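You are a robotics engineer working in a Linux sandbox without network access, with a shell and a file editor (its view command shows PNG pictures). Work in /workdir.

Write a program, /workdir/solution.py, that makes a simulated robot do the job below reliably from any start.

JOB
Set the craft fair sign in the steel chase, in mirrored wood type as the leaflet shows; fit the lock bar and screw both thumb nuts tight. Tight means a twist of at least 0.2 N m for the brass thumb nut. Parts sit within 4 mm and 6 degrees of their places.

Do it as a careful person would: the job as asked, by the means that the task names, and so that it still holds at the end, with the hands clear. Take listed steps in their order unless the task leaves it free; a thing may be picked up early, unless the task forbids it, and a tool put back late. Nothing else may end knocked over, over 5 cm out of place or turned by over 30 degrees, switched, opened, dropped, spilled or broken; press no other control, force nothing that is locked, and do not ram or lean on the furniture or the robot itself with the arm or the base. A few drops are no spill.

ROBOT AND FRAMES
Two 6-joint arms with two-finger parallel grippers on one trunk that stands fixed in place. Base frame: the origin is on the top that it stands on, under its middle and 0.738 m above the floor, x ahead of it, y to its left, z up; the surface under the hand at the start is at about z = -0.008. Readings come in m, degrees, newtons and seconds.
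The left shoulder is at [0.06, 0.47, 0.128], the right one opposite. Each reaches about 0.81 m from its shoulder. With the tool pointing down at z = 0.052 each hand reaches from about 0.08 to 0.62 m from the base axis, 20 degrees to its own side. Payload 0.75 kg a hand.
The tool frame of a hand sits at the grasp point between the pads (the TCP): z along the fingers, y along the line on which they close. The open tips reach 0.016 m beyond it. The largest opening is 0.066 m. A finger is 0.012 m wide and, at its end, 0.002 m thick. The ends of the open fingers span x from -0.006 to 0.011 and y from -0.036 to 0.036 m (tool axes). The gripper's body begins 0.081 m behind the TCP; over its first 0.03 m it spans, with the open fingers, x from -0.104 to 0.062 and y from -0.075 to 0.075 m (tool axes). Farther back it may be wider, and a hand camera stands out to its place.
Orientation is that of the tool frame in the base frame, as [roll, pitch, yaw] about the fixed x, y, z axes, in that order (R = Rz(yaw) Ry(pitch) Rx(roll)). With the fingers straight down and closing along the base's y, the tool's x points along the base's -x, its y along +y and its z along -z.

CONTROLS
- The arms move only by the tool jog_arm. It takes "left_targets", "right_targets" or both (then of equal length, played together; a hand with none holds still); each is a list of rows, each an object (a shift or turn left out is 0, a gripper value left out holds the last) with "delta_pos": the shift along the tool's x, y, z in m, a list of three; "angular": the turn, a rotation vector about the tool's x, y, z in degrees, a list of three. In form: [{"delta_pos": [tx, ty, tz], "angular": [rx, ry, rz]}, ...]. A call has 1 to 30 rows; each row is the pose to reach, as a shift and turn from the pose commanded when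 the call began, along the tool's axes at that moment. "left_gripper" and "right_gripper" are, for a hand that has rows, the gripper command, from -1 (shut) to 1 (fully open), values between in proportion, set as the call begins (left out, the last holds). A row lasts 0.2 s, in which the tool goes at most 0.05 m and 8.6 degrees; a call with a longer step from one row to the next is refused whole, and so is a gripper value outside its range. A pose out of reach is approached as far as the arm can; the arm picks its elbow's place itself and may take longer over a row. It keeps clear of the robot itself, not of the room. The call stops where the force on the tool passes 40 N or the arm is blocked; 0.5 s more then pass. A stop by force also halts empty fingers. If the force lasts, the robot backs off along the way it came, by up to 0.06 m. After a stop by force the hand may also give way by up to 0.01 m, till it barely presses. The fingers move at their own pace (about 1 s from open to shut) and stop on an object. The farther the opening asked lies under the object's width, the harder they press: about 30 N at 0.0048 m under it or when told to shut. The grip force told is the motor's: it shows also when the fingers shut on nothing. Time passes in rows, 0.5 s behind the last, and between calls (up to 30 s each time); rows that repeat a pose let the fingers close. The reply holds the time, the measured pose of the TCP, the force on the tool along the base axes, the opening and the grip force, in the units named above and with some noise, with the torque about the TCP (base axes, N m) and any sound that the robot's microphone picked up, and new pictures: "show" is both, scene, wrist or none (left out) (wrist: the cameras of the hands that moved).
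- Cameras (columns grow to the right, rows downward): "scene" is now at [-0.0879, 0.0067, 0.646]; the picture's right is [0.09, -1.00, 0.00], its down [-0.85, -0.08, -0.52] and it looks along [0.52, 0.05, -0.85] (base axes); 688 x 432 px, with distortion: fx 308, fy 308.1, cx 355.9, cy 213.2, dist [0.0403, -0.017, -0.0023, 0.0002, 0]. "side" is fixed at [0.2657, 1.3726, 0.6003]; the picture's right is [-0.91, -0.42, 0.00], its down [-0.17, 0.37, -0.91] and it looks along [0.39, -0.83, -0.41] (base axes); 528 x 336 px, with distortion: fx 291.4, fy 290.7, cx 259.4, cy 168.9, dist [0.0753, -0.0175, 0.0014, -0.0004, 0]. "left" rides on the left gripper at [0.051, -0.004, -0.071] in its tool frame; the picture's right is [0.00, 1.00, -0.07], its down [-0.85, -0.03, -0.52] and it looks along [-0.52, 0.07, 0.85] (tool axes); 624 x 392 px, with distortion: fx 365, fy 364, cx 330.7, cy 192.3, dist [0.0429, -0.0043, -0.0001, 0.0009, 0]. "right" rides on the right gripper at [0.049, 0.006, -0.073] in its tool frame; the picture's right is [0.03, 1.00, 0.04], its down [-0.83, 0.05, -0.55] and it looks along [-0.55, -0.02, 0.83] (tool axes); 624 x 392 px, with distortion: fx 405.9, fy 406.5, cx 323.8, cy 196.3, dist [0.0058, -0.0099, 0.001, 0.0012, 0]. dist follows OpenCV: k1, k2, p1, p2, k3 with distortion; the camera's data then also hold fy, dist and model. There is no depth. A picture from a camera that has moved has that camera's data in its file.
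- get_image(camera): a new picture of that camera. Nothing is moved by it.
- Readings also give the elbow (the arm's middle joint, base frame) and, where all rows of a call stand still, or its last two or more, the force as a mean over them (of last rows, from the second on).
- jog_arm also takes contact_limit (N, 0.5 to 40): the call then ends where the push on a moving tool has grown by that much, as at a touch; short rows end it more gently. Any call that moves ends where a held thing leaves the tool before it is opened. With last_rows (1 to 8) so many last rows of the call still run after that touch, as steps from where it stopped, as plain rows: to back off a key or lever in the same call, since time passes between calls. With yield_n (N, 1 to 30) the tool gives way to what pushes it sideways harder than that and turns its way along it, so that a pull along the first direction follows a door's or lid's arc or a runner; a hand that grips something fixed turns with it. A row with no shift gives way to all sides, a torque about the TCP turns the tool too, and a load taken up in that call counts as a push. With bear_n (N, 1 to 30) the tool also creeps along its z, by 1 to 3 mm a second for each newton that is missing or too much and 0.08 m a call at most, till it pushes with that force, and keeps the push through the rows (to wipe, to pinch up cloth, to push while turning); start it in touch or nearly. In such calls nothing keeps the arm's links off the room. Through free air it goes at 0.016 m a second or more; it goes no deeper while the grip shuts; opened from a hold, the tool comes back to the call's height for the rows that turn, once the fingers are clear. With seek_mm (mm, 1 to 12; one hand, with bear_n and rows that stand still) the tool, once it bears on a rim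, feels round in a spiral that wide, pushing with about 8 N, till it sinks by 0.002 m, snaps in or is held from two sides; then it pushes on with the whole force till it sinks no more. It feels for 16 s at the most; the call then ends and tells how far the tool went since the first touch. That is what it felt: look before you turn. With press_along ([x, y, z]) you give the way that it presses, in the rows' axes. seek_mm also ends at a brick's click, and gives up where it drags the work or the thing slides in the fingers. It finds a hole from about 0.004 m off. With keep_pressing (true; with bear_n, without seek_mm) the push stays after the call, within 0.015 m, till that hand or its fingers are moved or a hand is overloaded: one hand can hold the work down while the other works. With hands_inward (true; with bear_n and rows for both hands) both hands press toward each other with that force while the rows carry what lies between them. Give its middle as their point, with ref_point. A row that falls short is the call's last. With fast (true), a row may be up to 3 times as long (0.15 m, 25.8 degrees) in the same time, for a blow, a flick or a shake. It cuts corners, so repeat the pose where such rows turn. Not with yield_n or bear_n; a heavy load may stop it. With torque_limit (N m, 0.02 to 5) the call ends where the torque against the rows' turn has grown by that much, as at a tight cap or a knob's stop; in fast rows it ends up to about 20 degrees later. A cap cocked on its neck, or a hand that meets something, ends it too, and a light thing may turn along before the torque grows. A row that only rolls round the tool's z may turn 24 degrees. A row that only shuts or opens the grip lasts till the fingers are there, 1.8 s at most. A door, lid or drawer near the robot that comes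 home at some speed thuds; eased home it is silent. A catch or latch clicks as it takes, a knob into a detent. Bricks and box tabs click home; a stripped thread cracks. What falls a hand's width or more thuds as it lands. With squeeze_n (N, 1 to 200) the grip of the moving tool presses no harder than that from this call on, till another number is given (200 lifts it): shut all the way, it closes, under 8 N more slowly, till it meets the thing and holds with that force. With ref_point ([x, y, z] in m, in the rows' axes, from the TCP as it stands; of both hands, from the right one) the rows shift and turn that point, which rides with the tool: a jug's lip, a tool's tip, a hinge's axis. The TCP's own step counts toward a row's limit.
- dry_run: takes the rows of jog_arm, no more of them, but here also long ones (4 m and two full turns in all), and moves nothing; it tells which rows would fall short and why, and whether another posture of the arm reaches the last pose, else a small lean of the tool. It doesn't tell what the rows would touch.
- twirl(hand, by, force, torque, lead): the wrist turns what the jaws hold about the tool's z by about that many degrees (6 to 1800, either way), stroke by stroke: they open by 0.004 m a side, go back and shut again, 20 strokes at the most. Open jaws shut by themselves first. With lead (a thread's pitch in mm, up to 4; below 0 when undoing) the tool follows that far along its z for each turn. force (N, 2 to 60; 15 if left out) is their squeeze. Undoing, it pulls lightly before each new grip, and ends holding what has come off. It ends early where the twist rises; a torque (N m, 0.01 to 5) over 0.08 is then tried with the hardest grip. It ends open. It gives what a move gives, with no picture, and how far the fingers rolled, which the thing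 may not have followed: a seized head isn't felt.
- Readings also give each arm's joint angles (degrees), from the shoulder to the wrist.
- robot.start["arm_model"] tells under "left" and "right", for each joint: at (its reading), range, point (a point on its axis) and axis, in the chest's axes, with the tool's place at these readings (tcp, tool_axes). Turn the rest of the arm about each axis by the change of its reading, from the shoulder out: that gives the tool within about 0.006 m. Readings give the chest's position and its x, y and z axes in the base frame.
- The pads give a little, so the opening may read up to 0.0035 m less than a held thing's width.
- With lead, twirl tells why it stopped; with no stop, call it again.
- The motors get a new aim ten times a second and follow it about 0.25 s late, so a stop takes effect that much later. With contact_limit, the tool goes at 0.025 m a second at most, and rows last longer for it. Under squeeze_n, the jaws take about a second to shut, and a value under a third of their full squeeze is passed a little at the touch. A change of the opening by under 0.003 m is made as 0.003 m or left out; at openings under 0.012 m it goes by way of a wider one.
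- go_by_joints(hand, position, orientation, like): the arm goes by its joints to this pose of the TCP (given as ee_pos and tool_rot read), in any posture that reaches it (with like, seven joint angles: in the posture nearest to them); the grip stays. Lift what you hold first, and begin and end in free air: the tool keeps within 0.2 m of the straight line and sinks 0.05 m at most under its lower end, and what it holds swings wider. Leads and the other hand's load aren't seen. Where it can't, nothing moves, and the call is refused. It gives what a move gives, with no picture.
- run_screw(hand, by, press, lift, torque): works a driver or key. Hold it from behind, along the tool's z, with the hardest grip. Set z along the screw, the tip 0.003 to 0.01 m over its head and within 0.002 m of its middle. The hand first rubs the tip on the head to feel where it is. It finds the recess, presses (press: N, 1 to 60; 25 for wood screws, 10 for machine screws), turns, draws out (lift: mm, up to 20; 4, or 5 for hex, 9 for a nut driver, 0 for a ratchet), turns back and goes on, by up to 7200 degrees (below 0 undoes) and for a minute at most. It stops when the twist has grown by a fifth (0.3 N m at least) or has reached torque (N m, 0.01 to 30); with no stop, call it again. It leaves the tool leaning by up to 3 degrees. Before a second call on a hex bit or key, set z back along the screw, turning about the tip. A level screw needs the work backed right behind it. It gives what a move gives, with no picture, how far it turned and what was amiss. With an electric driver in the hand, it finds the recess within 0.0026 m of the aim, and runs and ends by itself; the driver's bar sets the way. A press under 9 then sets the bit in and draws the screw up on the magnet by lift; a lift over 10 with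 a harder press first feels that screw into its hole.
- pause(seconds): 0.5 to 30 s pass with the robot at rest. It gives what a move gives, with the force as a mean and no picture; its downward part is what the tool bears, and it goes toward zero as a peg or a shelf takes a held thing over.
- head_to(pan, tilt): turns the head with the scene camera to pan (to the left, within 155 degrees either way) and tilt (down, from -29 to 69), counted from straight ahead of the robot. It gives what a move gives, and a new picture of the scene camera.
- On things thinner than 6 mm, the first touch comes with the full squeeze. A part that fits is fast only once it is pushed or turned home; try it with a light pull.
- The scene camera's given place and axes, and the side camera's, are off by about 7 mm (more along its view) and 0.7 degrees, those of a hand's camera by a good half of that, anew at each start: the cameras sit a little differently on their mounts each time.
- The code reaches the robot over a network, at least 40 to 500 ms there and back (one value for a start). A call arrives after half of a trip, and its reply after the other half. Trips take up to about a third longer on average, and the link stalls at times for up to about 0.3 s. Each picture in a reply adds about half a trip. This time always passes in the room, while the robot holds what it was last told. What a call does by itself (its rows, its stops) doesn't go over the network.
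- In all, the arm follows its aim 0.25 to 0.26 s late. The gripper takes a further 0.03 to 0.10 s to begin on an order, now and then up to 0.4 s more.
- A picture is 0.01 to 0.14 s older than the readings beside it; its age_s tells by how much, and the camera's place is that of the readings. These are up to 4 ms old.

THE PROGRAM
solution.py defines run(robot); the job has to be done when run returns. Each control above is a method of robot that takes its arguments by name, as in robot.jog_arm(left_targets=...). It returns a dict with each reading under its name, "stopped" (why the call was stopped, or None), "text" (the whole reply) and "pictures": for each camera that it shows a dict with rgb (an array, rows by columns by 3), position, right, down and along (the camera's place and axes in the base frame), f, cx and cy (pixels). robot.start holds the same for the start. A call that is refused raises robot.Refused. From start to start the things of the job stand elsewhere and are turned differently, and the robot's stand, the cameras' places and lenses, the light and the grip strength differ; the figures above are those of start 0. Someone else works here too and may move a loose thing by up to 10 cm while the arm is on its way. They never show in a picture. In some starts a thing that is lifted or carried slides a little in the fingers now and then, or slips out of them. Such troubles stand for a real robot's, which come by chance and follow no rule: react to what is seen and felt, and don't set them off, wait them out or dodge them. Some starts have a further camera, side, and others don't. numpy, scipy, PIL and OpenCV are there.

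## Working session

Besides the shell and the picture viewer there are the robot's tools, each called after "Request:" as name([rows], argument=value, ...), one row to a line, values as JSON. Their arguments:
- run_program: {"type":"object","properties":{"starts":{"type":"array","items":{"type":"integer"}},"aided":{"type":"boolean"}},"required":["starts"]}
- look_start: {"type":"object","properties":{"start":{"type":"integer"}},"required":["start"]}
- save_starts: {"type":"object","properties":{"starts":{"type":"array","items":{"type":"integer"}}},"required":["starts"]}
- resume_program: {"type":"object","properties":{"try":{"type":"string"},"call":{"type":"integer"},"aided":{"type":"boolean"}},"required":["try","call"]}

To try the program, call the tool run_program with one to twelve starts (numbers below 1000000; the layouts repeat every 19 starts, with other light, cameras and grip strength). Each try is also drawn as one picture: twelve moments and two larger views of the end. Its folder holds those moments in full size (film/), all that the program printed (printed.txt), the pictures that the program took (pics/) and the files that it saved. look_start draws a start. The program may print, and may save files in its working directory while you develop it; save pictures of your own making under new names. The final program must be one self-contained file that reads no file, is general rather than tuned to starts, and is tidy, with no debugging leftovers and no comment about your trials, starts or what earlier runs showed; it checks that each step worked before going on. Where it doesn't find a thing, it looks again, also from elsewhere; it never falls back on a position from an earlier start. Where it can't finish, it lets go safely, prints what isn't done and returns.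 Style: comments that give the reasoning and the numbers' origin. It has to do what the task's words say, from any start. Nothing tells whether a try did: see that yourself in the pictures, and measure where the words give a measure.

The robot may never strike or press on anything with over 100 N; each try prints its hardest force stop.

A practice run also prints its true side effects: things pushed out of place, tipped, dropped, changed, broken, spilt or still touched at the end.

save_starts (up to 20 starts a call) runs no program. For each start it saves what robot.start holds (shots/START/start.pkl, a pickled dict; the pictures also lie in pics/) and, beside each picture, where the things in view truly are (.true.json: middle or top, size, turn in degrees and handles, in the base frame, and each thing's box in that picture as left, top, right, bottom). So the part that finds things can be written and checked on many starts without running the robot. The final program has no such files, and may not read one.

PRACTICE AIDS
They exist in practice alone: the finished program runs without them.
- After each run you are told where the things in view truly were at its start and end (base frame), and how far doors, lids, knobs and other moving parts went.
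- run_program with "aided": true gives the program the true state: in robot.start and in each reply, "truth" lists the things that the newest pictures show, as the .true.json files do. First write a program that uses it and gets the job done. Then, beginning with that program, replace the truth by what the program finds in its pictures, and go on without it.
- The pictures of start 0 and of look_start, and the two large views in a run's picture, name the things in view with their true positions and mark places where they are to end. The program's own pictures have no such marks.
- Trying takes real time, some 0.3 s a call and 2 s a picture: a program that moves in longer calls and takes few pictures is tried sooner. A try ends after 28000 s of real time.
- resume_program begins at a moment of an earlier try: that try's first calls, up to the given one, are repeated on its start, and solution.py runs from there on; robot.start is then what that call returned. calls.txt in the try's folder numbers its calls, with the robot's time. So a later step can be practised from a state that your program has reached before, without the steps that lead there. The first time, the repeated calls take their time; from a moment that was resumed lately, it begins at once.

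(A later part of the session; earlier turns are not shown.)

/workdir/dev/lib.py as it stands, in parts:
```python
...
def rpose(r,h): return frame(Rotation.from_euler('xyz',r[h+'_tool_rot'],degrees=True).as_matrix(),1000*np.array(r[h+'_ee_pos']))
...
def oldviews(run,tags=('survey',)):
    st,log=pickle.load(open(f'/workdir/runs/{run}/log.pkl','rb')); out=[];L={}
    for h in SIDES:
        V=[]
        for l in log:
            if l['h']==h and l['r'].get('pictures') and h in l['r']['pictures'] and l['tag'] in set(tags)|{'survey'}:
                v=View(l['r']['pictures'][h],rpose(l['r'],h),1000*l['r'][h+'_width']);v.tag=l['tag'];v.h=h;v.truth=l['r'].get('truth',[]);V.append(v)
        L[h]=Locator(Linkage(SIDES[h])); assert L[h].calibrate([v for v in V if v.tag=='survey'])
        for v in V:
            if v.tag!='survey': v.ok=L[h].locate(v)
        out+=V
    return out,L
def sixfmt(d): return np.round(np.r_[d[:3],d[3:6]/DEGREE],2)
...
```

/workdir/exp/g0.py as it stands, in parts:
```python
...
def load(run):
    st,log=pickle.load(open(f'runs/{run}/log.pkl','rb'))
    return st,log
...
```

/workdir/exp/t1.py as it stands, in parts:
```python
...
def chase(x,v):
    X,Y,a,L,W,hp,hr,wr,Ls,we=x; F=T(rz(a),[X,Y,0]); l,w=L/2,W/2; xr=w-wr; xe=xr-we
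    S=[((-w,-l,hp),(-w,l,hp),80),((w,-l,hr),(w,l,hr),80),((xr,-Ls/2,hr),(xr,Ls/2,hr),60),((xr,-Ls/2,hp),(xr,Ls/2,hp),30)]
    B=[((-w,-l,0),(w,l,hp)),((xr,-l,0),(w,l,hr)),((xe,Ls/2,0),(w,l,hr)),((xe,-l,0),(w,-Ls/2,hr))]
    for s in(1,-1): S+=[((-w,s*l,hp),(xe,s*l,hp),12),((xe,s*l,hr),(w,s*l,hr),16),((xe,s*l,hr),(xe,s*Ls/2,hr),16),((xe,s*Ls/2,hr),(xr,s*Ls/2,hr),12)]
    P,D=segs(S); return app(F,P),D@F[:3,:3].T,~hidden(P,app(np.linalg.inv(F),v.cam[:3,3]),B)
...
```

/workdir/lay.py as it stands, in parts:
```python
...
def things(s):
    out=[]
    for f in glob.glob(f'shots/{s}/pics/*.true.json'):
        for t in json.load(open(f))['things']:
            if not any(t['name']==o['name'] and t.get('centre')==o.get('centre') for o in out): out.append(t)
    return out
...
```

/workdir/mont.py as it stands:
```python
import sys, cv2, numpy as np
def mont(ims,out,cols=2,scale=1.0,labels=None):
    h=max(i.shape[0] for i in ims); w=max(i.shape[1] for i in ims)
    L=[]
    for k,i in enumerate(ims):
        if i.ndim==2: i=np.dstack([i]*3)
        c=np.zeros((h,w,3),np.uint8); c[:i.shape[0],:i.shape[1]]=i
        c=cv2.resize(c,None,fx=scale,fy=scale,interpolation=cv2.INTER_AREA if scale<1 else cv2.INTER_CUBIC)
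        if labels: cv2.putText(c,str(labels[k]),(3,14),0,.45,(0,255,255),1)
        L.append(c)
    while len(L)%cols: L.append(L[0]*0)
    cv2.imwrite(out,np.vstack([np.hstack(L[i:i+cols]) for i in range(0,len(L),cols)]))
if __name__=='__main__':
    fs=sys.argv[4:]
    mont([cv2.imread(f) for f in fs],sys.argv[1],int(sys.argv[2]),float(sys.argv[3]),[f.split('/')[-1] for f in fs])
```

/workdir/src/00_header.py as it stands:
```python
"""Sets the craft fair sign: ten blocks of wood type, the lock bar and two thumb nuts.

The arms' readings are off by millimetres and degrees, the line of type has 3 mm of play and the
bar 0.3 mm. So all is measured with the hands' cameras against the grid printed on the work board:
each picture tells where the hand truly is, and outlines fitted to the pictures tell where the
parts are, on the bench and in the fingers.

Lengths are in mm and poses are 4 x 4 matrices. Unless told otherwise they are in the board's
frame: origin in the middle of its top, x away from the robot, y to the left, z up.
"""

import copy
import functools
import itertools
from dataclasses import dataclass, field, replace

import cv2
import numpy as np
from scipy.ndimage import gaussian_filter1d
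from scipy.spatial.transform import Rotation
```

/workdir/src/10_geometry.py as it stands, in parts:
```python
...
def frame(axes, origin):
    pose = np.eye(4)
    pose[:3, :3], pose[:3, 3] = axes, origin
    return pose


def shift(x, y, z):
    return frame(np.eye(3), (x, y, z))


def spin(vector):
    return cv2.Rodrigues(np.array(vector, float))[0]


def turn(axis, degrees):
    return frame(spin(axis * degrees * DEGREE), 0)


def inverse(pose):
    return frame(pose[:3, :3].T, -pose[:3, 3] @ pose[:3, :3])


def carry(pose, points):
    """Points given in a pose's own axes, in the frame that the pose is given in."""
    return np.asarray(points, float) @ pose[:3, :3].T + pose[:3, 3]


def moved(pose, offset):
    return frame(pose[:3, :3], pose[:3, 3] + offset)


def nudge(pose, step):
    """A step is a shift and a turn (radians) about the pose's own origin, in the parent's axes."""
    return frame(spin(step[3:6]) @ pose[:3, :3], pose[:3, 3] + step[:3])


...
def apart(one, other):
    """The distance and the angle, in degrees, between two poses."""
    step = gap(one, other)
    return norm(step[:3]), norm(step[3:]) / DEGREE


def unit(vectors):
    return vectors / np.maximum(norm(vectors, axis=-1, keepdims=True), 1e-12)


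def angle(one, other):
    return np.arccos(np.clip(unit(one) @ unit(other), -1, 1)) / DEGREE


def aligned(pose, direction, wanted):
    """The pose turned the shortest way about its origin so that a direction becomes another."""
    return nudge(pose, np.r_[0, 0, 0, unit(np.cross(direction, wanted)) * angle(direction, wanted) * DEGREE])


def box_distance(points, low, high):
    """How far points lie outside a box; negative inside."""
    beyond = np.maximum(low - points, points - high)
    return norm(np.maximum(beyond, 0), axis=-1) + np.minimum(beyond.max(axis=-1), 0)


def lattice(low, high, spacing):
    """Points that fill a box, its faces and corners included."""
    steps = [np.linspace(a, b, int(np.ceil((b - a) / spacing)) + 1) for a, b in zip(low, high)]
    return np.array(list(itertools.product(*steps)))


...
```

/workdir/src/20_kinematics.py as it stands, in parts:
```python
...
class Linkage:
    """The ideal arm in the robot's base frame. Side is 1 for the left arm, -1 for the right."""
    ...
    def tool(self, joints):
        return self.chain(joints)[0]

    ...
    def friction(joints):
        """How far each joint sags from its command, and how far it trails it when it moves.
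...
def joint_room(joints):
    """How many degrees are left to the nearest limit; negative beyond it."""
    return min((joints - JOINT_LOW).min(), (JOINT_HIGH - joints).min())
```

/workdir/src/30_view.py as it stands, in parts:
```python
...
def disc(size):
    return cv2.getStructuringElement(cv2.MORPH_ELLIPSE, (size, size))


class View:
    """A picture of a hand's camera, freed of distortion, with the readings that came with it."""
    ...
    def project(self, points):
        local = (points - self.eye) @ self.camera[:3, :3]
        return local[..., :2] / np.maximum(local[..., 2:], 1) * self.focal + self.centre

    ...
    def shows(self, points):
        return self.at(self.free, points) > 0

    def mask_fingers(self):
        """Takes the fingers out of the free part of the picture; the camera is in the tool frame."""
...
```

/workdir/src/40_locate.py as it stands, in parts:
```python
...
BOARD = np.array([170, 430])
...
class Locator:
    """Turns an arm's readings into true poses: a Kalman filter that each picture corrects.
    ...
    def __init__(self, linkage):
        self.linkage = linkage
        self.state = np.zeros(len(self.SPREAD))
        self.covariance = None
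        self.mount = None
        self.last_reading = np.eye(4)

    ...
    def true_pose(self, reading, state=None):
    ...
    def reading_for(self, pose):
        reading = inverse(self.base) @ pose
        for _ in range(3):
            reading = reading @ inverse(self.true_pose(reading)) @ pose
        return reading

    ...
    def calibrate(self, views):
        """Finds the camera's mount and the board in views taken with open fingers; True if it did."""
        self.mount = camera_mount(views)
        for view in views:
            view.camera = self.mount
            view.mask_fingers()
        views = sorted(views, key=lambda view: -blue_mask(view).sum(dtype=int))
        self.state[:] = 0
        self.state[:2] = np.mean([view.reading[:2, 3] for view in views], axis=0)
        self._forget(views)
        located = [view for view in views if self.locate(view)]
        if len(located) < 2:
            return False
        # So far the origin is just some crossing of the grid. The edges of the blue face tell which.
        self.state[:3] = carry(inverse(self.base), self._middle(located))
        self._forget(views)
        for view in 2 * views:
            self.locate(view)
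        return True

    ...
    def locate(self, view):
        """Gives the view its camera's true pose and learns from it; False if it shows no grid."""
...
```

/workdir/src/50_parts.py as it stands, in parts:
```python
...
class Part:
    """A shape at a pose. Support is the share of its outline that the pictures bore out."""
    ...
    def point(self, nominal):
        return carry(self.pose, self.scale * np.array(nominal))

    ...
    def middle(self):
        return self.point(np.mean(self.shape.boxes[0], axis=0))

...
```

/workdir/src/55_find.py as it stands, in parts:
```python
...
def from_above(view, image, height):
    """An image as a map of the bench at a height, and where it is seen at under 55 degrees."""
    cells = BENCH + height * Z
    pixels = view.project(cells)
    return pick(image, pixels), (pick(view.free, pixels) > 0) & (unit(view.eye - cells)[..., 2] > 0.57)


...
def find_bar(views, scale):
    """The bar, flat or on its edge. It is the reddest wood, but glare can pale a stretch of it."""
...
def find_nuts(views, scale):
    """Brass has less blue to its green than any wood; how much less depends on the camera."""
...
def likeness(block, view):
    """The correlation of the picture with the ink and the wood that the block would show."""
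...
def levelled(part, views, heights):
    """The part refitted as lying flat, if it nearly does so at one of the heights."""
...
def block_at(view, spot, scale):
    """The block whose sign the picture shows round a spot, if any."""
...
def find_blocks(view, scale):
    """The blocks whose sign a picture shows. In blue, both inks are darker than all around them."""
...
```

```bash
cd /workdir && cat > src/60_arm.py <<'EOF'
# ------------------------------------------------------------------------------------------------
# Moving the arms
# ------------------------------------------------------------------------------------------------

FULL_OPENING = 66
FINGERTIP = np.array([PAD_MIDDLE, 0, TIP])
TOOL_DOWN = turn(Y, 180)


class Stuck(Exception):
    """The job can't go on; the message tells what isn't done."""


class Rig:
    """The robot and its newest readings."""

    def __init__(self, robot):
        self.robot, self.reply = robot, robot.start
        self.arms = [Arm(self, "left", 1), Arm(self, "right", -1)]

    def call(self, control, **arguments):
        self.reply = getattr(self.robot, control)(**arguments)
        return self.reply

    def jog(self, commands, openings=None, **options):
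        """Plays the commanded poses of one arm or both together; False if the robot stopped short."""
        count = max(map(len, commands.values()))
        for first in range(0, count, 30):
            arguments = {f"{arm.name}_gripper": 2 * width / FULL_OPENING - 1 for arm, width in (openings or {}).items()}
            for arm, poses in commands.items():
                poses = (poses + count * poses[-1:])[first:min(first + 30, count)]
                steps = [gap(np.eye(4), inverse(arm.command) @ pose) for pose in poses]
                arguments[f"{arm.name}_targets"] = [
                    {"delta_pos": (step[:3] / 1000).tolist(), "angular": (step[3:] / DEGREE).tolist()} for step in steps]
                arm.command = poses[-1]
            reply = self.call("jog_arm", **arguments, **options)
            if reply["stopped"] or "out of reach" in reply["text"]:
                for arm in commands:
                    arm.lose_command()
                return False
        return True


def eased(count):
    """Shares of a way for so many rows, with a soft start and end."""
    time = np.arange(1, int(count) + 1) / int(count)
    return time**2 * (3 - 2 * time)


class Arm:
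    """Moves a hand to true poses. Rows count from the commanded pose, so that is kept track of."""

    def __init__(self, rig, name, side):
        self.rig, self.name, self.side = rig, name, side
        self.linkage = Linkage(side)
        self.locator = Locator(self.linkage)
        self.command, self.in_step = self.reading, False

    @property
    def reading(self):
        axes = Rotation.from_euler("xyz", self.rig.reply[f"{self.name}_tool_rot"], degrees=True).as_matrix()
        return frame(axes, 1000 * np.array(self.rig.reply[f"{self.name}_ee_pos"]))

    @property
    def joints(self):
        return self.linkage.joints(self.reading)

    @property
    def pose(self):
        return self.locator.true_pose(self.reading)

    @property
    def opening(self):
        return 1000 * self.rig.reply[f"{self.name}_width"]

    def joints_for(self, pose):
        return self.linkage.joints(self.locator.reading_for(pose))

    def rough_joints(self, pose):
        """Good to some degrees, which the joint limits allow for, and quick enough for planning."""
        return self.linkage.joints(inverse(self.locator.base) @ pose)

    def stretch(self, point):
        return norm((point - carry(self.locator.base, self.linkage.shoulder))[:2])

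    def lose_command(self):
        """After the robot has changed the command by itself, it is known only roughly."""
        self.command = self.linkage.tool(self.joints - self.linkage.friction(self.joints)[0])
        self.in_step = False

    def regain_command(self):
        """A move by joints sets the command outright. It needs free air."""
        if not self.in_step:
            turned = Rotation.from_matrix(self.command[:3, :3]).as_euler("xyz", degrees=True)
            with contextlib.suppress(self.rig.robot.Refused):
                self.rig.call("go_by_joints", hand=self.name, position=(self.command[:3, 3] / 1000).tolist(),
                              orientation=turned.tolist(), like=np.insert(self.joints, 2, 0).tolist())
                self.in_step = True

    def commands(self, path):
        """The commanded poses that take the joints along a path, ahead of it by sag and friction."""
        aim, at, poses = self.linkage.joints(self.command), self.joints, [self.command]
        for goal in path:
            sag, trail = self.linkage.friction(goal)
            way = np.sign(goal - at) * (abs(goal - at) > 0.05)
            lead = goal - sag + way * trail
            if len(path) == 1:
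                # A correction: a joint that stuck short needs its command moved on in any case.
                lead = np.where(way * (lead - aim) > abs(goal - at), lead, aim + goal - at)
            aim, at = np.where(way, lead, aim), np.where(way, goal, at)
            last, step = poses[-1], gap(poses[-1], self.linkage.tool(aim))
            rows = int(max(norm(step[:3]) / 48, norm(step[3:]) / DEGREE / 8.3)) + 1
            poses += [nudge(last, step * (row + 1) / rows) for row in range(rows)]
        return poses[1:]

    def straight(self, targets, pace):
        """The joints' path along straight lines through poses, at about so many mm a row."""
        at, path = self.reading, []
        for target in map(self.locator.reading_for, targets):
            distance, degrees = apart(at, target)
            shares = eased(3 + max(distance, 3 * degrees) / pace)
            path += [self.linkage.joints(nudge(at, share * gap(at, target))) for share in shares]
            at = target
        return path

    def swing(self, goal, outward=0, upward=0):
        """The joints' path to a goal, even in reach and height but for a bulge of so many mm."""
        start, shoulder = self.joints, self.linkage.shoulder
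        ends = np.array([self.linkage.tool(joints)[:3, 3] - shoulder for joints in (start, goal)])
        length = norm(ends[1] - ends[0]) + 2 * (outward + upward)
        path = []
        for share in eased(4 + max(length / 22, abs(goal - start).max() / 5, (ends[0] - ends[1])[2] / 12)):
            pose, bulge = self.linkage.tool(start + share * (goal - start)), np.sin(np.pi * share)
            reach = np.interp(share, (0, 1), norm(ends[:, :2], axis=1)) + bulge * outward
            height = np.interp(share, (0, 1), ends[:, 2]) + bulge * upward
            pose[:3, 3] = shoulder + reach * unit((pose[:3, 3] - shoulder) * (1, 1, 0)) + height * Z
            path.append(self.linkage.joints(pose))
        return path

    def follow(self, path, opening=None, **options):
        return self.rig.jog({self: self.commands(path)}, None if opening is None else {self: opening}, **options)

    def glide(self, *targets, pace=6, **options):
        return self.follow(self.straight(targets, pace), **options)

    def settle(self, target, level=0.6, height=1.2):
        """Brings the fingertips to within so many mm of where they are at the target.

        The joints stick and slip by a fifth of a degree, which is 2 mm from the shoulder but a
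        third of that from the wrist. So the wrist takes up what is left.
        """
        for _ in range(5):
            pose = self.pose
            tip, wrist = carry(pose, FINGERTIP), carry(pose, -HAND * Z)
            error = carry(target, FINGERTIP) - tip
            twist = gap(pose, target)[3:] @ pose[:3, 2] / DEGREE
            if norm(error[:2]) < level and abs(error[2]) < height and abs(twist) < 1:
                return True
            goal = target
            if norm(error[:2]) < 3.5 and abs(error @ pose[:3, 2]) < 0.9 * height:
                goal = aligned(pose @ shift(0, 0, -HAND), tip - wrist, tip + error - wrist)
                goal = goal @ shift(0, 0, HAND) @ turn(Z, twist)
            self.follow([self.joints_for(goal)])
        return False

    def grip(self, opening, **options):
        self.rig.jog({self: 2 * [self.command]}, {self: opening}, **options)

    def picture(self):
        self.rig.jog({self: [self.command]}, show="wrist")
        return View(self.rig.reply["pictures"][self.name], self.reading, self.opening)

    def look(self):
        view = self.picture()
        self.locator.locate(view)
        return view
EOF
sed -i 's/^import copy/import contextlib\nimport copy/' src/00_header.py
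cat > src/65_bench.py <<'EOF'
# ------------------------------------------------------------------------------------------------
# What lies where, and where there is room for a hand
# ------------------------------------------------------------------------------------------------


@functools.cache
def hand_points(opening):
    """Points on a hand in its tool frame, and the distance that each should keep from things."""
    fingers = []
    for depth in (0, 4, 8, 14, 22, 32, 45, 60):
        back, out = depth * INNER_EDGE, depth * OUTER_EDGE
        finger = lattice((PAD_X[0] + back[0], opening / 2, TIP - depth),
                         (PAD_X[1] + out[0], opening / 2 + TIP_THICKNESS + out[1], TIP - depth), 4 + depth / 5)
        fingers += [finger, finger * (1, -1, 1)]
    # The gripper's body as the robot's description gives it, the camera and the wrist.
    bulk = [lattice((-104, -75, -111), (62, 75, -81), 30), lattice((35, -22, -80), (68, 22, -64), 22),
            lattice((-35, -35, -230), (35, 35, -140), 45)]
    points = np.vstack(fingers + bulk)
    return points, np.clip(0.08 * (TIP - points[:, 2]), 0, 8)


def surroundings(points, base):
    """How far points are from all that isn't a part, given the pose of the robot's base frame."""
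    far = 2000
    robot = carry(inverse(base), points)
    pole = norm(robot[:, :2], axis=1)
    mirrored = np.c_[robot[:, 0] - 60, abs(robot[:, 1]) - 470, robot[:, 2]]
    waist = norm(mirrored[:, :2], axis=1)
    return np.min([
        points[:, 2] - TABLE,
        box_distance(points, np.r_[-BOARD, -far], np.r_[BOARD, 0]),
        # The leaflet stands 15 mm or more behind the board and leans back by 33 degrees.
        np.maximum(0.85 * (BOARD[0] + 15 - points[:, 0]) + 0.52 * (points[:, 2] - TABLE), abs(points[:, 1]) - 300),
        # Other people's things, up to 100 mm high, may lie beyond the board's right end.
        np.maximum(0.8 * (points[:, 1] + BOARD[1] + 50) + 0.6 * (points[:, 2] - TABLE), points[:, 2] - 90),
        # The head's pole and its foot; each arm's plate, foot and shoulder.
        pole - 40, np.maximum(pole - 62, robot[:, 2] - 70),
        box_distance(mirrored, np.array([-far, -106, -far]), np.array([112, 106, 6])),
        np.maximum(waist - 105, robot[:, 2] - 30), np.maximum(waist - 72, robot[:, 2] - 200)], axis=0)


def slot(index):
    """A block's place in the chase's frame, with the line packed against its first end."""
    along = SLOT_END - sum(BLOCK_WIDTHS[sign] for sign in LINE[:index]) - BLOCK_WIDTHS[LINE[index]] / 2
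    return np.array([RAIL_FACE - BLOCK_LENGTH / 2, along, PLATE_TOP])


@dataclass
class Bench:
    """The parts where they were last seen."""

    chase: Part = None
    bar: Part = None
    blocks: list = field(default_factory=list)
    nuts: list = field(default_factory=list)

    @property
    def scale(self):
        return self.chase.scale

    @property
    def parts(self):
        return [part for part in (self.chase, self.bar, *self.blocks, *self.nuts) if part]

    @property
    def floors(self):
        return TABLE, 0, self.scale * PLATE_TOP

    def in_chase(self, nominal):
        """The pose at a place of the chase, with the chase's axes."""
        return frame(self.chase.pose[:3, :3], self.chase.point(nominal))

    def place(self, index):
        """The pose of a block in the line: its top points to the rail."""
        return self.in_chase(slot(index)) @ turn(Z, -90)

    def distance(self, points, base, ignore=()):
        near = [part for part in self.parts if part not in ignore and part.distance(points[0]) < 220]
        return np.min([surroundings(points, base), *(part.distance(points) for part in near)], axis=0)

    def room(self, arm, tool, opening, ignore=()):
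        """How many mm a hand has to spare at a pose."""
        points, margins = hand_points(round(opening))
        return (self.distance(carry(tool, points), arm.locator.base, ignore) - margins).min()

    def reachable(self, arm, tool, opening, ignore=(), room=0):
        return joint_room(arm.rough_joints(tool)) > 0 and self.room(arm, tool, opening, ignore) > room

    def note_block(self, block):
        """Takes a block in, in place of what was thought to lie on its spot."""
        self.blocks = [other for other in self.blocks if norm(other.middle - block.middle) > 12] + [block]

    def note_blocks(self, view):
        """Takes in the blocks that a picture shows, and strikes those that it shows to be gone."""
        found = [levelled(block, [view], self.floors) for block in find_blocks(view, self.scale)]
        for block in list(self.blocks):
            steep = unit(view.eye - block.middle) @ block.pose[:3, 2] > 0.75
            if steep and view.shows(block.point(lattice(*block.shape.boxes[0], 12))).all():
                if all(norm(other.middle - block.middle) > 12 for other in found) and likeness(block, view) < 0.5:
                    self.blocks.remove(block)
        for block in found:
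            # What is known may come from a closer look, so it stays if this picture agrees.
            if not any(known.shape is block.shape and likeness(known, view) > likeness(block, view) - 0.15
                       and norm(known.middle - block.middle) < 12 for known in self.blocks):
                self.note_block(block)

    def without_parts(self, view, parts):
        """The view with some parts taken out of its free area."""
        view = copy.copy(view)
        view.free = view.free.copy()
        for part in parts:
            low, high = part.shape.boxes[0]
            points = part.point(lattice(low - 2, high + 2, 40))
            points = points[(points - view.eye) @ view.camera[:3, 2] > 20]
            if len(points):
                cv2.fillConvexPoly(view.free, cv2.convexHull(view.project(points).astype(np.int32)), 0)
        return view
EOF
cat > dev/rec.py <<'EOF'
# ---- development only: records every call for offline replay
import pickle as _pickle, traceback as _traceback
np.set_printoptions(precision=2,suppress=True,linewidth=200)
class Recorder:
    def __init__(s,robot):
        s.robot=robot;s.start=robot.start;s.Refused=robot.Refused;s.f=open('rec.pkl','wb');s.n=0;s.put('start',{},robot.start)
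    def put(s,name,kw,r):
        if isinstance(r,dict):
            r=dict(r);r['pictures']={k:{**p,'rgb':cv2.imencode('.png',p['rgb'])[1]} for k,p in (r.get('pictures') or {}).items() if k in('left','right')}
        _pickle.dump((name,kw,r),s.f);s.f.flush()
    def __getattr__(s,name):
        def f(**kw):
            s.n+=1
            try: r=getattr(s.robot,name)(**kw)
            except s.robot.Refused as e: s.put(name,kw,str(e));note('REFUSED',name,str(e)[:200]);raise
            s.put(name,kw,r)
            extra=[l for l in r['text'].split('\n') if not l.startswith(('time','left_','right_','chest','head pan','left joints','right joints','picture','image'))]
            if r['stopped'] or extra: note('  >',name,r['stopped'],' / '.join(extra)[:400])
            return r
        return f
_REC=[];_LOG=[]
def note(*a):
    _LOG[0].write(f'{_REC[0].n} '+' '.join('%.2f'%x if isinstance(x,float) else str(x) for x in a)+'\n');_LOG[0].flush()
def six(d): return np.round(np.r_[d[:3],d[3:6]/DEGREE],2)
def recorded(main):
    def run(robot):
        _REC[:]=[Recorder(robot)];_LOG[:]=[open('notes.txt','w')]
        main(_REC[0])
    return run
run=recorded(run)
EOF
```

```text
(no output)
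```

```bash
cd /workdir && cat > build.sh <<'EOF'
#!/bin/bash
# build.sh [extra files]: joins src/*.py (and development files) into solution.py; without extras, lines ending in #DEV are dropped
cd /workdir
python3 - "$@" <<'PY'
import glob,sys
parts=[open(f).read().strip('\n') for f in sorted(glob.glob('src/*.py'))+sys.argv[1:]]
t='\n\n\n'.join(parts)+'\n'
if len(sys.argv)==1: t=''.join(l for l in t.splitlines(True) if not l.rstrip().endswith('#DEV'))
open('solution.py','w').write(t)
PY
python3 -c "import ast;ast.parse(open('/workdir/solution.py').read())" && wc -l solution.py
EOF
cat > src/70_shop.py <<'EOF'
# ------------------------------------------------------------------------------------------------
# Getting about and looking
# ------------------------------------------------------------------------------------------------

# The first looks, in the base frame: a picture from OVERVIEW mm covers about this spacing.
OVERVIEW = 280
SURVEY = {"left": (540, 380, 220, 60), "right": (-110, -280)}
SURVEY_AHEAD = (190, 310, 430)
# The ray, in the camera's axes, on which a thing is well clear of the fingers and the picture's rim.
AIM = unit(np.array([0, -0.24, 1]))


class Shop:
    """The robot at the bench."""

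    def __init__(self, robot):
        self.rig, self.bench = Rig(robot), Bench()
        self.arms = self.rig.arms
        self.parked = set()

    @staticmethod
    def parking(arm):
        """In the base frame: high before its own shoulder, out of the other arm's reach."""
        return shift(300, 420 * arm.side, 250) @ TOOL_DOWN

    def park(self, arm):
        if arm not in self.parked:
            self.move(arm, arm.locator.base @ self.parking(arm))
            self.parked.add(arm)

    def move(self, arm, tool, opening=None):
        """Takes a hand through free air, by the flattest path that has room."""
        arm.regain_command()
        goal, choices = arm.joints_for(tool), []
        for bulge in ((0, 0), (0, 25), (50, 25), (0, 60), (100, 60)):
            path = arm.swing(goal, *bulge)
            rooms = [self.bench.room(arm, arm.locator.true_pose(arm.linkage.tool(joints)), arm.opening) for joints in path]
            choices.append((min(rooms), path))
            if min(rooms) > min(22, rooms[0] - 2, rooms[-1] - 2):
                break
        self.parked.discard(arm)
        return arm.follow(max(choices, key=lambda choice: choice[0])[1], opening)

    def travel(self, arm, tool, opening=None):
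        """Like move, with the other arm out of the way."""
        for other in self.arms:
            if other is not arm:
                self.park(other)
        return self.move(arm, tool, opening)

    def look_at(self, point, distance=OVERVIEW, arms=None, toward_eye=Z):
        """Brings a camera to where it sees a point from about a direction; gives the arm, if any can."""
        choices = []
        for arm, yaw, pitch in itertools.product(arms or self.arms, range(0, 360, 15), range(-30, 31, 10)):
            tool = turn(Z, yaw) @ TOOL_DOWN @ turn(Y, pitch)
            tool[:3, 3] = point - carry(tool @ arm.locator.mount, distance * AIM)
            joints, camera = arm.rough_joints(tool), tool @ arm.locator.mount
            if joint_room(joints) > 0:
                # Off the wanted direction is bad, and so is a long way or a view off the grid.
                beyond = camera[:3, 3] + camera[:3, 2] * camera[2, 3] / max(0.1, -camera[2, 2])
                cost = max(10, angle(camera[:3, 3] - point, toward_eye)) + abs(joints - arm.joints).max() / 25
                cost += np.maximum(abs(beyond[:2]) - BOARD + 60, 0).sum() / 8 + 6 * (arm in self.parked)
                choices.append((cost + 5 * abs(np.sin(yaw * DEGREE)), arm, tool))
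        for _, arm, tool in sorted(choices, key=lambda choice: choice[0]):
            if self.bench.room(arm, tool, FULL_OPENING) > 20:
                self.travel(arm, tool, FULL_OPENING)
                return arm
        return None

    def survey(self):
        """Parks the hands, looks over the bench and finds the chase and all else that shows."""
        for arm in 2 * self.arms:
            if not arm.in_step:
                arm.command = self.parking(arm)
                arm.regain_command()
        self.parked.update(self.arms)
        views = []
        for arm in self.arms:
            own = [arm.picture()]
            arm.locator.mount = own[0].camera
            for column, y in enumerate(SURVEY[arm.name]):
                for x in SURVEY_AHEAD[::(-1) ** column]:
                    if self.look_at(carry(arm.locator.base, (x, y, 10)), arms=[arm]):
                        own.append(arm.picture())
            if not arm.locator.calibrate(own):
                raise Stuck("the work board was not found, so nothing is set")
            views += own
        bench = self.bench
        bench.chase = self.search(find_chase, np.zeros(3), views)
        if not bench.chase:
            raise Stuck("the chase was not found, so nothing is set")
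        bench.bar = find_bar(views, bench.scale)
        bench.nuts = find_nuts(views, bench.scale)
        for view in views:
            bench.note_blocks(view)
        note('survey', bench.scale, ''.join(b.shape.sign for b in bench.blocks), len(bench.nuts), bool(bench.bar))  #DEV
        return views

    def search(self, find, around, views=()):
        """Looks at ever more of the bench, outward from a spot, till find gives something for the views."""
        views = list(views)
        cells = BENCH.reshape(-1, 3)
        unseen = (surroundings(cells + 20 * Z, self.arms[0].locator.base) > 5) & (abs(cells[:, :2]) < BOARD + 100).all(axis=1)
        unseen = unseen.reshape(ON_BOARD.shape)
        fresh = views
        while True:
            for view in fresh:
                unseen &= cv2.erode(from_above(view, view.free, 15)[1].astype(np.uint8), disc(25)) == 0
            found = find(views) if fresh else None
            if found or not unseen.any():
                return found
            spots = BENCH[unseen]
            nearest = spots[norm(spots - around, axis=1).argmin()]
            unseen &= norm(BENCH - nearest, axis=2) > 40
            arm = self.look_at(spots[norm(spots - nearest, axis=1) < 70].mean(axis=0) + 15 * Z)
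            fresh = [arm.look()] if arm else []
            views = views + fresh
            note('search', nearest)  #DEV
            if fresh and self.bench.chase:
                self.bench.note_blocks(fresh[0])
EOF
cat > src/75_type.py <<'EOF'
# ------------------------------------------------------------------------------------------------
# Setting the type
# ------------------------------------------------------------------------------------------------

HOVER = 42
# A block is taken by its ends, with the fingertips this high up it: in the chase they are then
# 2.4 mm above the rail.
SETTING_GRIP = 12
# It comes down this far from the rail and from its neighbour, and is then pushed as far beyond
# them, so that it ends against both although the arm stops a millimetre or so off its aim.
PLAY = 2.5


@dataclass
class Move:
    """A way to take a part: the tool's pose and the part's width there, and the part's pose to be."""

    arm: Arm
    tool: np.ndarray
    width: float
    target: np.ndarray = None
    cost: float = 0

    @property
    def opening(self):
        return self.width + 12


def above(pose, height=HOVER):
    """Lifted to where a held block passes over all that lies on the bench."""
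    return moved(pose, (height + max(0, 34 - pose[2, 3])) * Z)


def tool_at(point, closing, tilt):
    """The tool with its fingertips at a point, as steep as the closing line allows, then tilted."""
    forward = unit(closing * closing[2] - Z)
    return frame(np.c_[np.cross(closing, forward), closing, forward], point) @ turn(Y, tilt) @ shift(*-FINGERTIP)


def feasible(shop, move, tool, ignore, opening):
    return all(shop.bench.reachable(move.arm, pose, opening, ignore, 0.5) for pose in (tool, above(tool)))


def setting_move(shop, block, index, original=None):
    """The best way to take a block straight to its place in the line, if there is one."""
    if block.lean > 8:
        return None
    bench, moves = shop.bench, []
    ignore = [block, original]
    for arm, flip, tilt in itertools.product(shop.arms, (1, -1), (0, 10, -10, 20, -20)):
        tool = tool_at(block.point((SETTING_GRIP + abs(tilt) / 20) * Z), flip * block.pose[:3, 1], tilt)
        for way in (0, 180) if block.shape.reversible else (0,):
            move = Move(arm, tool, block.scale * BLOCK_LENGTH, bench.place(index) @ turn(Z, way))
            there = move.target @ inverse(block.pose) @ tool
            spare = min(joint_room(arm.rough_joints(pose)) for pose in (tool, there))
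            if spare > 0 and feasible(shop, move, tool, ignore, move.opening):
                if feasible(shop, move, there, bench.blocks, move.width):
                    moves.append(replace(move, cost=abs(tilt) + max(0, 12 - spare) + (there[:3, 0] @ bench.chase.pose[:3, 1] > 0)))
    return min(moves, key=lambda move: move.cost, default=None)


def free_spots(shop, part, radius):
    """Spots on the board with room round them for a part and the fingers."""
    bench = shop.bench
    spots = lattice(np.r_[24 - BOARD, 0], np.r_[BOARD - 24, 0], 15)
    distances = [other.distance(spots + 5 * Z) for other in bench.parts if other is not part]
    return spots[np.min(distances, axis=0) > radius]


def resting(part, axes, spot):
    """The pose at which a part with these axes touches the bench, its middle over a spot."""
    posed = replace(part, pose=frame(axes, 0))
    lowest = posed.point(lattice(*part.shape.boxes[0], 1000))[:, 2].min()
    return frame(axes, spot - (*posed.middle[:2], lowest))


def staging_move(shop, block, index):
    """A way to put a block down face up where it can be taken to its place from.

    That rights a block that leans or lies on its side, and hands one over to the other arm. The
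    tool can tilt by some 35 degrees each way; a block that is let go 20 degrees short of flat
    falls flat. One that lies face down gets as far as its side.
    """
    bench, moves = shop.bench, []
    goal = bench.place(index)[:3, 3]
    for arm, axis, flip, tilt in itertools.product(shop.arms, (1, 0), (1, -1), (0, 12, -12, 24, -24, 36, -36)):
        closing = flip * block.pose[:3, axis]
        if abs(closing[2]) < 0.75:
            tool = tool_at(block.point(BLOCK_WOOD / 2 * Z), closing, tilt) @ shift(0, 0, 2)
            move = Move(arm, tool, 2 * block.scale * block.shape.high[axis])
            if feasible(shop, move, tool, [block], move.opening):
                moves.append(move)
    ways = []
    for move in moves:
        forward, across = move.tool[:3, 2], np.cross(move.tool[:3, 1], block.pose[:3, 2])
        for up, detour in ((block.pose[:3, 2], 0), (across, 200), (-across, 200)):
            short = max(0, angle(-forward, up) - 34)
            if short <= 22 and (not detour or block.lean > 120):
                up = spin(unit(np.cross(up, -forward)) * short * DEGREE) @ up
                cost = max(angle(-forward, Z), angle(-forward, up)) + 2 * short + detour
                ways.append((cost, move, aligned(block.pose, up, Z)))
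    # The arm nearer the place is to fetch it; the spot should suit both arms and be near the way.
    fetcher = min(shop.arms, key=lambda arm: arm.stretch(goal))
    spots = free_spots(shop, block, 40)
    for _, move, lie in sorted(ways, key=lambda way: way[0]):
        def awkward(spot):
            far = sum(max(0, abs(arm.stretch(spot) - 380) - 130) ** 2 / 8 for arm in (move.arm, fetcher))
            return far + norm(spot - goal) + 1.2 * norm(spot - block.middle)

        for spot, yaw in itertools.product(sorted(spots, key=awkward)[:12], range(0, 360, 30)):
            target = resting(block, (turn(Z, yaw) @ lie)[:3, :3], spot)
            if feasible(shop, move, target @ inverse(block.pose) @ move.tool, [block], move.opening):
                flat = replace(block, pose=resting(block, aligned(target, target[:3, 2], Z)[:3, :3], spot))
                if lie[2, 2] < 0.7 or setting_move(shop, flat, index, block):
                    return replace(move, target=target)
    return None


def seen_again(bench, block, view):
    """The block measured anew in a close picture; None if it isn't about where it was."""
    found = block_at(view, block.point(BLOCK_TOP * Z), bench.scale)
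    if found and found.shape is block.shape:
        if block.shape.reversible and found.pose[:3, 1] @ block.pose[:3, 1] < 0:
            found.pose = found.pose @ turn(Z, 180)
        return found
    return None


def take(shop, move):
    """Grips a part and lifts it; False, with the hand open again, if the fingers didn't find it."""
    arm = move.arm
    arm.glide(move.tool @ shift(0, 0, -12), move.tool, pace=5)
    arm.settle(move.tool, 1.2)
    note('  at grasp', six(gap(move.tool, arm.pose)))  #DEV
    arm.grip(0)
    note('  shut', arm.opening - move.width, six(gap(move.tool, arm.pose)))  #DEV
    gripped = -5 < arm.opening - move.width < 2
    if not gripped:
        arm.grip(move.opening)
    arm.glide(above(move.tool), pace=10)
    return gripped


def let_go(arm, width):
    arm.grip(width + 9)
    arm.glide(arm.pose @ shift(0, 0, -12), above(arm.pose), pace=8)


def holding(move):
    return move.arm.opening > move.width - 6


def grip_on(shop, move, block, grip):
    """How the block sits in the tool frame, from a new picture; None if it doesn't show there."""
    view = move.arm.look()
    held = seen_again(shop.bench, replace(block, pose=move.arm.pose @ grip), view)
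    note('  held', held and six(gap(grip, inverse(move.arm.pose) @ held.pose)), held and held.support)  #DEV
    return None if held is None else inverse(move.arm.pose) @ held.pose


def push_home(shop, move, block, index, grip):
    """Lowers the held block into the chase and slides it against the rail and its neighbour."""
    arm, axes = move.arm, shop.bench.chase.pose[:3, :3]
    last = index == len(LINE) - 1

    def tool(*offset):
        return moved(move.target, axes @ offset) @ inverse(grip)

    arm.glide(tool(-PLAY, -PLAY, 13), pace=5)
    arm.settle(tool(-PLAY, -PLAY, 13), 1)
    grip = grip_on(shop, move, block, grip)
    if last:
        arm.glide(tool(-PLAY, 1, 13), tool(-PLAY, 0.5, 0.5), pace=2.5)
    else:
        arm.glide(tool(-PLAY, -PLAY, 0.5), pace=2.5)
    note('  low', axes.T @ gap(tool(0, 0, 0), arm.pose)[:3])  #DEV
    arm.glide(tool(PLAY, PLAY, 0), pace=2)
    note('  home', axes.T @ gap(tool(0, 0, 0), arm.pose)[:3])  #DEV


def move_block(shop, block, index):
    bench = shop.bench
    for _ in range(4):
        move = setting_move(shop, block, index)
        direct = move is not None
        move = move or staging_move(shop, block, index)
        if move is None:
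            raise Stuck("no way to take the " + block.shape.name)
        note('move', index, block.shape.sign, block.middle.round(), round(block.lean), move.arm.name, 'direct' if direct else move.target[:3, 3].round(), round(angle(move.tool[:3, 2], -Z)))  #DEV
        distance, degrees = apart(move.arm.pose, above(move.tool))
        if _ and distance < 15 and degrees < 15:
            break
        shop.travel(move.arm, above(move.tool), FULL_OPENING)
        view = move.arm.look()
        found = seen_again(bench, block, view)
        if not found:
            note('  gone')  #DEV
            bench.blocks.remove(block)
            bench.note_blocks(view)
            return
        block = levelled(found, [view], bench.floors)
        bench.note_block(block)
    arm = move.arm
    arm.grip(move.opening)
    if not take(shop, move):
        return
    bench.blocks.remove(block)
    grip = inverse(move.tool) @ block.pose
    shop.travel(arm, above(move.target @ inverse(grip)))
    grip = grip_on(shop, move, block, grip) if holding(move) else None
    if grip is None:
        note('  lost', arm.opening)  #DEV
        return
    if direct:
        push_home(shop, move, block, index, grip)
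    else:
        arm.glide(moved(move.target, 0.5 * Z) @ inverse(grip), pace=4)
    let_go(arm, move.width)
    view = arm.look()
    chase = fit(bench.chase, [bench.without_parts(view, [*bench.blocks, replace(block, pose=move.target)])], (1, 1, 0, 0, 0, 0.3, 0))
    found = seen_again(bench, replace(block, pose=move.target), view)
    if found:
        block = levelled(found, [view], bench.floors)
        note('  placed', six(gap(inverse(bench.chase.pose) @ move.target, inverse(bench.chase.pose) @ block.pose)), 'chase', six(gap(bench.chase.pose, chase.pose))[[0, 1, 5]], chase.support)  #DEV
        bench.note_block(block)


def set_line(shop):
    bench, done = shop.bench, []
    for index, sign in enumerate(LINE):
        around = np.zeros(3)
        for _ in range(5):
            def loose(views=None):
                return [block for block in bench.blocks if block.shape.sign == sign
                        and all(norm(block.middle[:2] - bench.place(k)[:2, 3]) > 6 for k in range(index))]
            if not loose() and not shop.search(loose, around):
                raise Stuck("missing " + sign)
            block = min(loose(), key=lambda block: norm(block.middle - bench.place(index)[:3, 3]))
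            if norm(block.pose[:3, 3] - bench.place(index)[:3, 3]) < 4:
                break
            around = block.middle
            move_block(shop, block, index)
EOF
cat > src/90_run.py <<'EOF'
def run(robot):
    shop = Shop(robot)
    try:
        shop.survey()
        set_line(shop)
    except Stuck as trouble:
        print("Not done:", trouble)
    for arm in shop.arms:
        shop.park(arm)
EOF
python3 - <<'EOF'
p='src/40_locate.py';s=open(p).read()
s=s.replace('''        self.state = np.zeros(len(self.SPREAD))
''','''        self.state = np.zeros(len(self.SPREAD))
        # Till it has been seen, the board is taken to lie in the middle of what the arms reach.
        self.state[:2] = 370, 100
''').replace('''        self.state[:] = 0
        self.state[:2] = np.mean([view.reading[:2, 3] for view in views], axis=0)
''','')
open(p,'w').write(s)
EOF
./build.sh dev/rec.py
```

```text
1713 solution.py
```

Request:
run_program(starts=[4], aided=true)

```text
start 4: the program ran to its end; ended at 738 s after 258 calls; force stops 0; side effects: none; picture: runs/009_start4/film.png
truly, at the start (base frame, m): steel type chase middle [0.317, 0.069, 0.018], turned -91.0 degrees; letter r block middle [0.304, 0.354, 0.014], turned -48.0 degrees; letter i block middle [0.23, 0.475, 0.014], turned -144.0 degrees; letter a block middle [0.302, -0.167, 0.014], turned -71.0 degrees; letter f block middle [0.397, 0.376, 0.014], turned -174.0 degrees; flower block middle [0.399, -0.156, 0.014], turned -19.0 degrees; letter t block middle [0.236, 0.283, 0.014], turned -80.0 degrees; letter f block middle [0.28, -0.258, 0.014], turned 0.0 degrees; letter a block middle [0.297, 0.47, 0.014], turned -75.0 degrees; letter r block middle [0.377, -0.255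, 0.014], turned 78.0 degrees; letter c block middle [0.325, -0.322, 0.014], turned 92.0 degrees; lock bar middle [0.218, -0.019, 0.008], turned -91.0 degrees; brass thumb nut middle [0.501, 0.189, 0.01], turned 70.0 degrees; brass thumb nut middle [0.46, 0.021, 0.01], turned 100.0 degrees; blue work board middle [0.361, 0.068, -0.003], turned -91.0 degrees; typesetting leaflet middle [0.66, 0.023, 0.123], turned -92.0 degrees
truly, at the end (base frame, m): steel type chase middle [0.317, 0.069, 0.018], turned -91.0 degrees; letter r block middle [0.32, 0.183, 0.032], turned -91.0 degrees; letter i block middle [0.319, 0.13, 0.019], turned -81.0 degrees; letter a block middle [0.302, -0.167, 0.014], turned -71.0 degrees; letter f block middle [0.397, 0.376, 0.014], turned -174.0 degrees; flower block middle [0.399, -0.156, 0.014], turned -19.0 degrees; letter t block middle [0.236, 0.283, 0.014], turned -80.0 degrees; letter f block middle [0.28, -0.258, 0.014], turned 0.0 degrees; letter a block middle [0.297, 0.47, 0.014], turned -75.0 degrees; letter r block middle [0.301, 0.163, 0.025], turned 92.0 degrees; letter c block middle [0.325, -0.322, 0.014], turned 92.0 degrees; lock bar middle [0.218, -0.019, 0.008], turned -91.0 degrees; brass thumb nut middle [0.501, 0.189, 0.01], turned 70.0 degrees; brass thumb nut middle [0.46, 0.021, 0.01], turned 100.0 degrees; purple t-shirt middle [0.324, -0.495, 0.023], its own corners (two of the hem, then the upper outer ends) [[0.237, -0.502, -0.008], [0.311, -0.49, -0.008], [0.369, -0.595, -0.008], [0.266, -0.419, -0.008]], the middle of its top edge [0.411, -0.523, -0.008], 21% lying open; yellow round brick middle [0.274, 0.423, -0.186], turned 89.0 degrees
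Not done: missing I
```

```bash
cd /workdir && grep -v search runs/009_start4/notes.txt | cut -c1-220 | head -60; grep -c search runs/009_start4/notes.txt; wc -l src/*
```

```text
44 survey 1.00 RFAITTCA*FR 2 True
44 move 0 R [-62. 285.  11.] 0 left direct 0
47 move 0 R [-62. 285.  11.] 0 left direct 0
51   at grasp [ 0.2   0.51 -0.08  0.02  0.1  -0.02]
52   shut -1.13 [ 0.49  0.81  0.42  0.1   0.17 -0.02]
55   held None None
55   lost 33.00
55 move 0 R [  22. -322.   11.] 0 right [ 44. -66.   0.] 0
58 move 0 R [  22. -323.   11.] 0 right [ 44. -66.   0.] 0
60   at grasp [-0.43 -1.02 -0.97 -0.05 -0.08  0.04]
61   shut -1.13 [-0.43 -1.02 -1.17 -0.05 -0.08  0.04]
64   held [-1.61  0.09 -0.8  -0.22 -0.87 -0.  ] 0.89
68   placed [-1.32 -0.46 -0.   -0.   -0.    0.38] chase [-0.16 -0.    0.09] 0.81
68 move 0 R [ 42. -67.  11.] 0 left direct 0
71   > jog_arm None heard: thud
73 move 0 R [ 42. -67.  11.] 0 left direct 0
75   at grasp [ 0.34 -0.61  0.38 -0.07  0.15 -0.19]
76   shut -1.13 [ 0.14 -0.51 -1.42 -0.08  0.15 -0.19]
79   held None None
79   lost 33.00
121 move 0 R [-56.  98.  21.] 89 left [-129.  143.    4.] 36
123   gone
147 move 0 R [-68. 354.  11.] 0 left direct 0
149 move 0 R [-68. 354.  11.] 0 left direct 0
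151   at grasp [ 0.64 -0.95 -0.49 -0.04 -0.14  0.02]
152   shut -1.13 [-0.55 -0.58 -1.48 -0.04  0.06  0.02]
155   held None None
155   lost 33.00
155 move 1 I [-138.  404.   11.] 0 left direct 10
157 move 1 I [-141.  407.   14.] 19 left [-88. 273.   0.] 12
159   gone
159 move 1 I [-138.  404.   11.] 0 left direct 10
161 move 1 I [-138.  404.   11.] 0 left direct 10
163   at grasp [ 0.78 -0.51 -1.   -0.05  0.1   0.15]
164   shut -1.13 [ 0.7  -1.2  -0.8  -0.05  0.09 -0.15]
167   held None None
167   lost 33.00
67
   21 src/00_header.py
   96 src/10_geometry.py
   75 src/20_kinematics.py
  178 src/30_view.py
  194 src/40_locate.py
  216 src/50_parts.py
  215 src/55_find.py
  176 src/60_arm.py
  117 src/65_bench.py
  120 src/70_shop.py
  242 src/75_type.py
    9 src/90_run.py
 1659 total
```

```bash
cd /workdir && cat >> dev/lib.py <<'EOF'
def six(d): return sixfmt(d)
def note(*a):
    if NOTES: print(*('%.2f'%x if isinstance(x,float) else x for x in a))
NOTES=True
def records(run):
    out=[];f=open(glob.glob(f'/workdir/runs/{run}/rec.pkl')[0],'rb')
    while True:
        try: out.append(pickle.load(f))
        except (EOFError,pickle.UnpicklingError): return out
def decode(r): return {**r,'pictures':{k:{**p,'rgb':cv2.imdecode(p['rgb'],1)} for k,p in r['pictures'].items()}}
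class Halt(BaseException): pass
class Replay:
    class Refused(Exception): pass
    def __init__(s,R,stop): s.R=R;s.n=0;s.stop=stop;s.start=decode(R[0][2])
    def __getattr__(s,name):
        def f(**kw):
            s.n+=1
            if s.n>s.stop or s.n>=len(s.R): raise Halt
            n,k,r=s.R[s.n]
            if n!=name or set(k)!=set(kw): print('diverged at',s.n);raise Halt
            if isinstance(r,str): raise s.Refused(r)
            return decode(r)
        return f
def port(p):
    if p is None: return None
    sh=BLOCKS[p.shape.sign] if hasattr(p.shape,'sign') else {'chase':CHASE,'lock bar':BAR,'thumb nut':NUT}[p.shape.name]
    return Part(sh,p.pose.copy(),p.scale,p.support)
def replay(run):
    """Replays a run with its own program; gives per picture call: camera, tool, bench, locators (cached)."""
    d=glob.glob(f'/workdir/runs/{run}')[0];R=records(run)
    if not os.path.exists(d+'/state.pkl'):
        import types;m=types.ModuleType('old');sys.modules['old']=m;ns=m.__dict__
        src=open(d+'/solution.py').read().replace('run=recorded(run)','');exec(compile(src,'old','exec'),ns);ns['note']=lambda *a:None
        rb=Replay(R,1e9);S={};shops=[];init=ns['Shop'].__init__;pic=ns['Arm'].picture
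        def i2(s,r): init(s,r);shops.append(s)
        def p2(a,*k,**kw):
            v=pic(a,*k,**kw);b=shops[0].bench
            S[rb.n]=[a.name,v,[(getattr(p.shape,'sign',p.shape.name),p.pose.copy(),p.scale) for p in b.parts],[(x.locator.state.copy(),copy.copy(x.locator.covariance),x.locator.mount,x.locator.last_reading) for x in shops[0].arms]]
            for k in list(S)[:-60]: S[k][1].__dict__.pop('tint',None)
            return v
        ns['Shop'].__init__=i2;ns['Arm'].picture=p2
        try: ns['run'](rb)
        except Halt: pass
        except Exception as e: print('crash',repr(e))
        M={a.name:a.locator.mount for a in shops[0].arms}
        pickle.dump({k:(h,v.camera,M[h],P,L) for k,(h,v,P,L) in S.items()},open(d+'/state.pkl','wb'))
    S=pickle.load(open(d+'/state.pkl','rb'))
    def at(n):
        h,cam,mount,P,L=S[n];r=decode(R[n][2]);v=View(r['pictures'][h],rpose(r,h),1000*r[h+'_width']);v.camera=mount;v.mask_fingers();v.camera=cam;v.tool=cam@inverse(mount);v.h=h;v.truth=r.get('truth',[]);v.n=n
        shop=Shop(Replay(R,0));shop.rig.reply=r;b=shop.bench
        for k,pose,sc in P:
            if k=='chase': b.chase=Part(CHASE,pose,sc)
            elif k=='lock bar': b.bar=Part(BAR,pose,sc)
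            elif k=='thumb nut': b.nuts.append(Part(NUT,pose,sc))
            else: b.blocks.append(Part(BLOCKS[k],pose,sc))
        for a,l in zip(shop.arms,L): a.locator.state,a.locator.covariance,a.locator.mount,a.locator.last_reading=copy.deepcopy(l)
        v.shop=shop;v.bench=b;return v
    at.calls=list(S);at.R=R
    return at
EOF
cat > pics.sh <<'EOF'
#!/bin/bash
# pics.sh run cols scale n1 n2 ... -> v/a.png
r=$1;c=$2;s=$3;shift 3;f=""
for n in "$@"; do f="$f $(ls /workdir/runs/$r/pics/$(printf %03d $n)_*.png)"; done
python3 /workdir/mont.py /workdir/v/a.png $c $s $f
EOF
chmod +x pics.sh; ./pics.sh 009_start4 3 .8 55 64 79 157 167 68
```

```text
ls: cannot access '/workdir/runs/009_start4/pics/064_*.png': No such file or directory
ls: cannot access '/workdir/runs/009_start4/pics/079_*.png': No such file or directory
ls: cannot access '/workdir/runs/009_start4/pics/167_*.png': No such file or directory
ls: cannot access '/workdir/runs/009_start4/pics/068_*.png': No such file or directory
```

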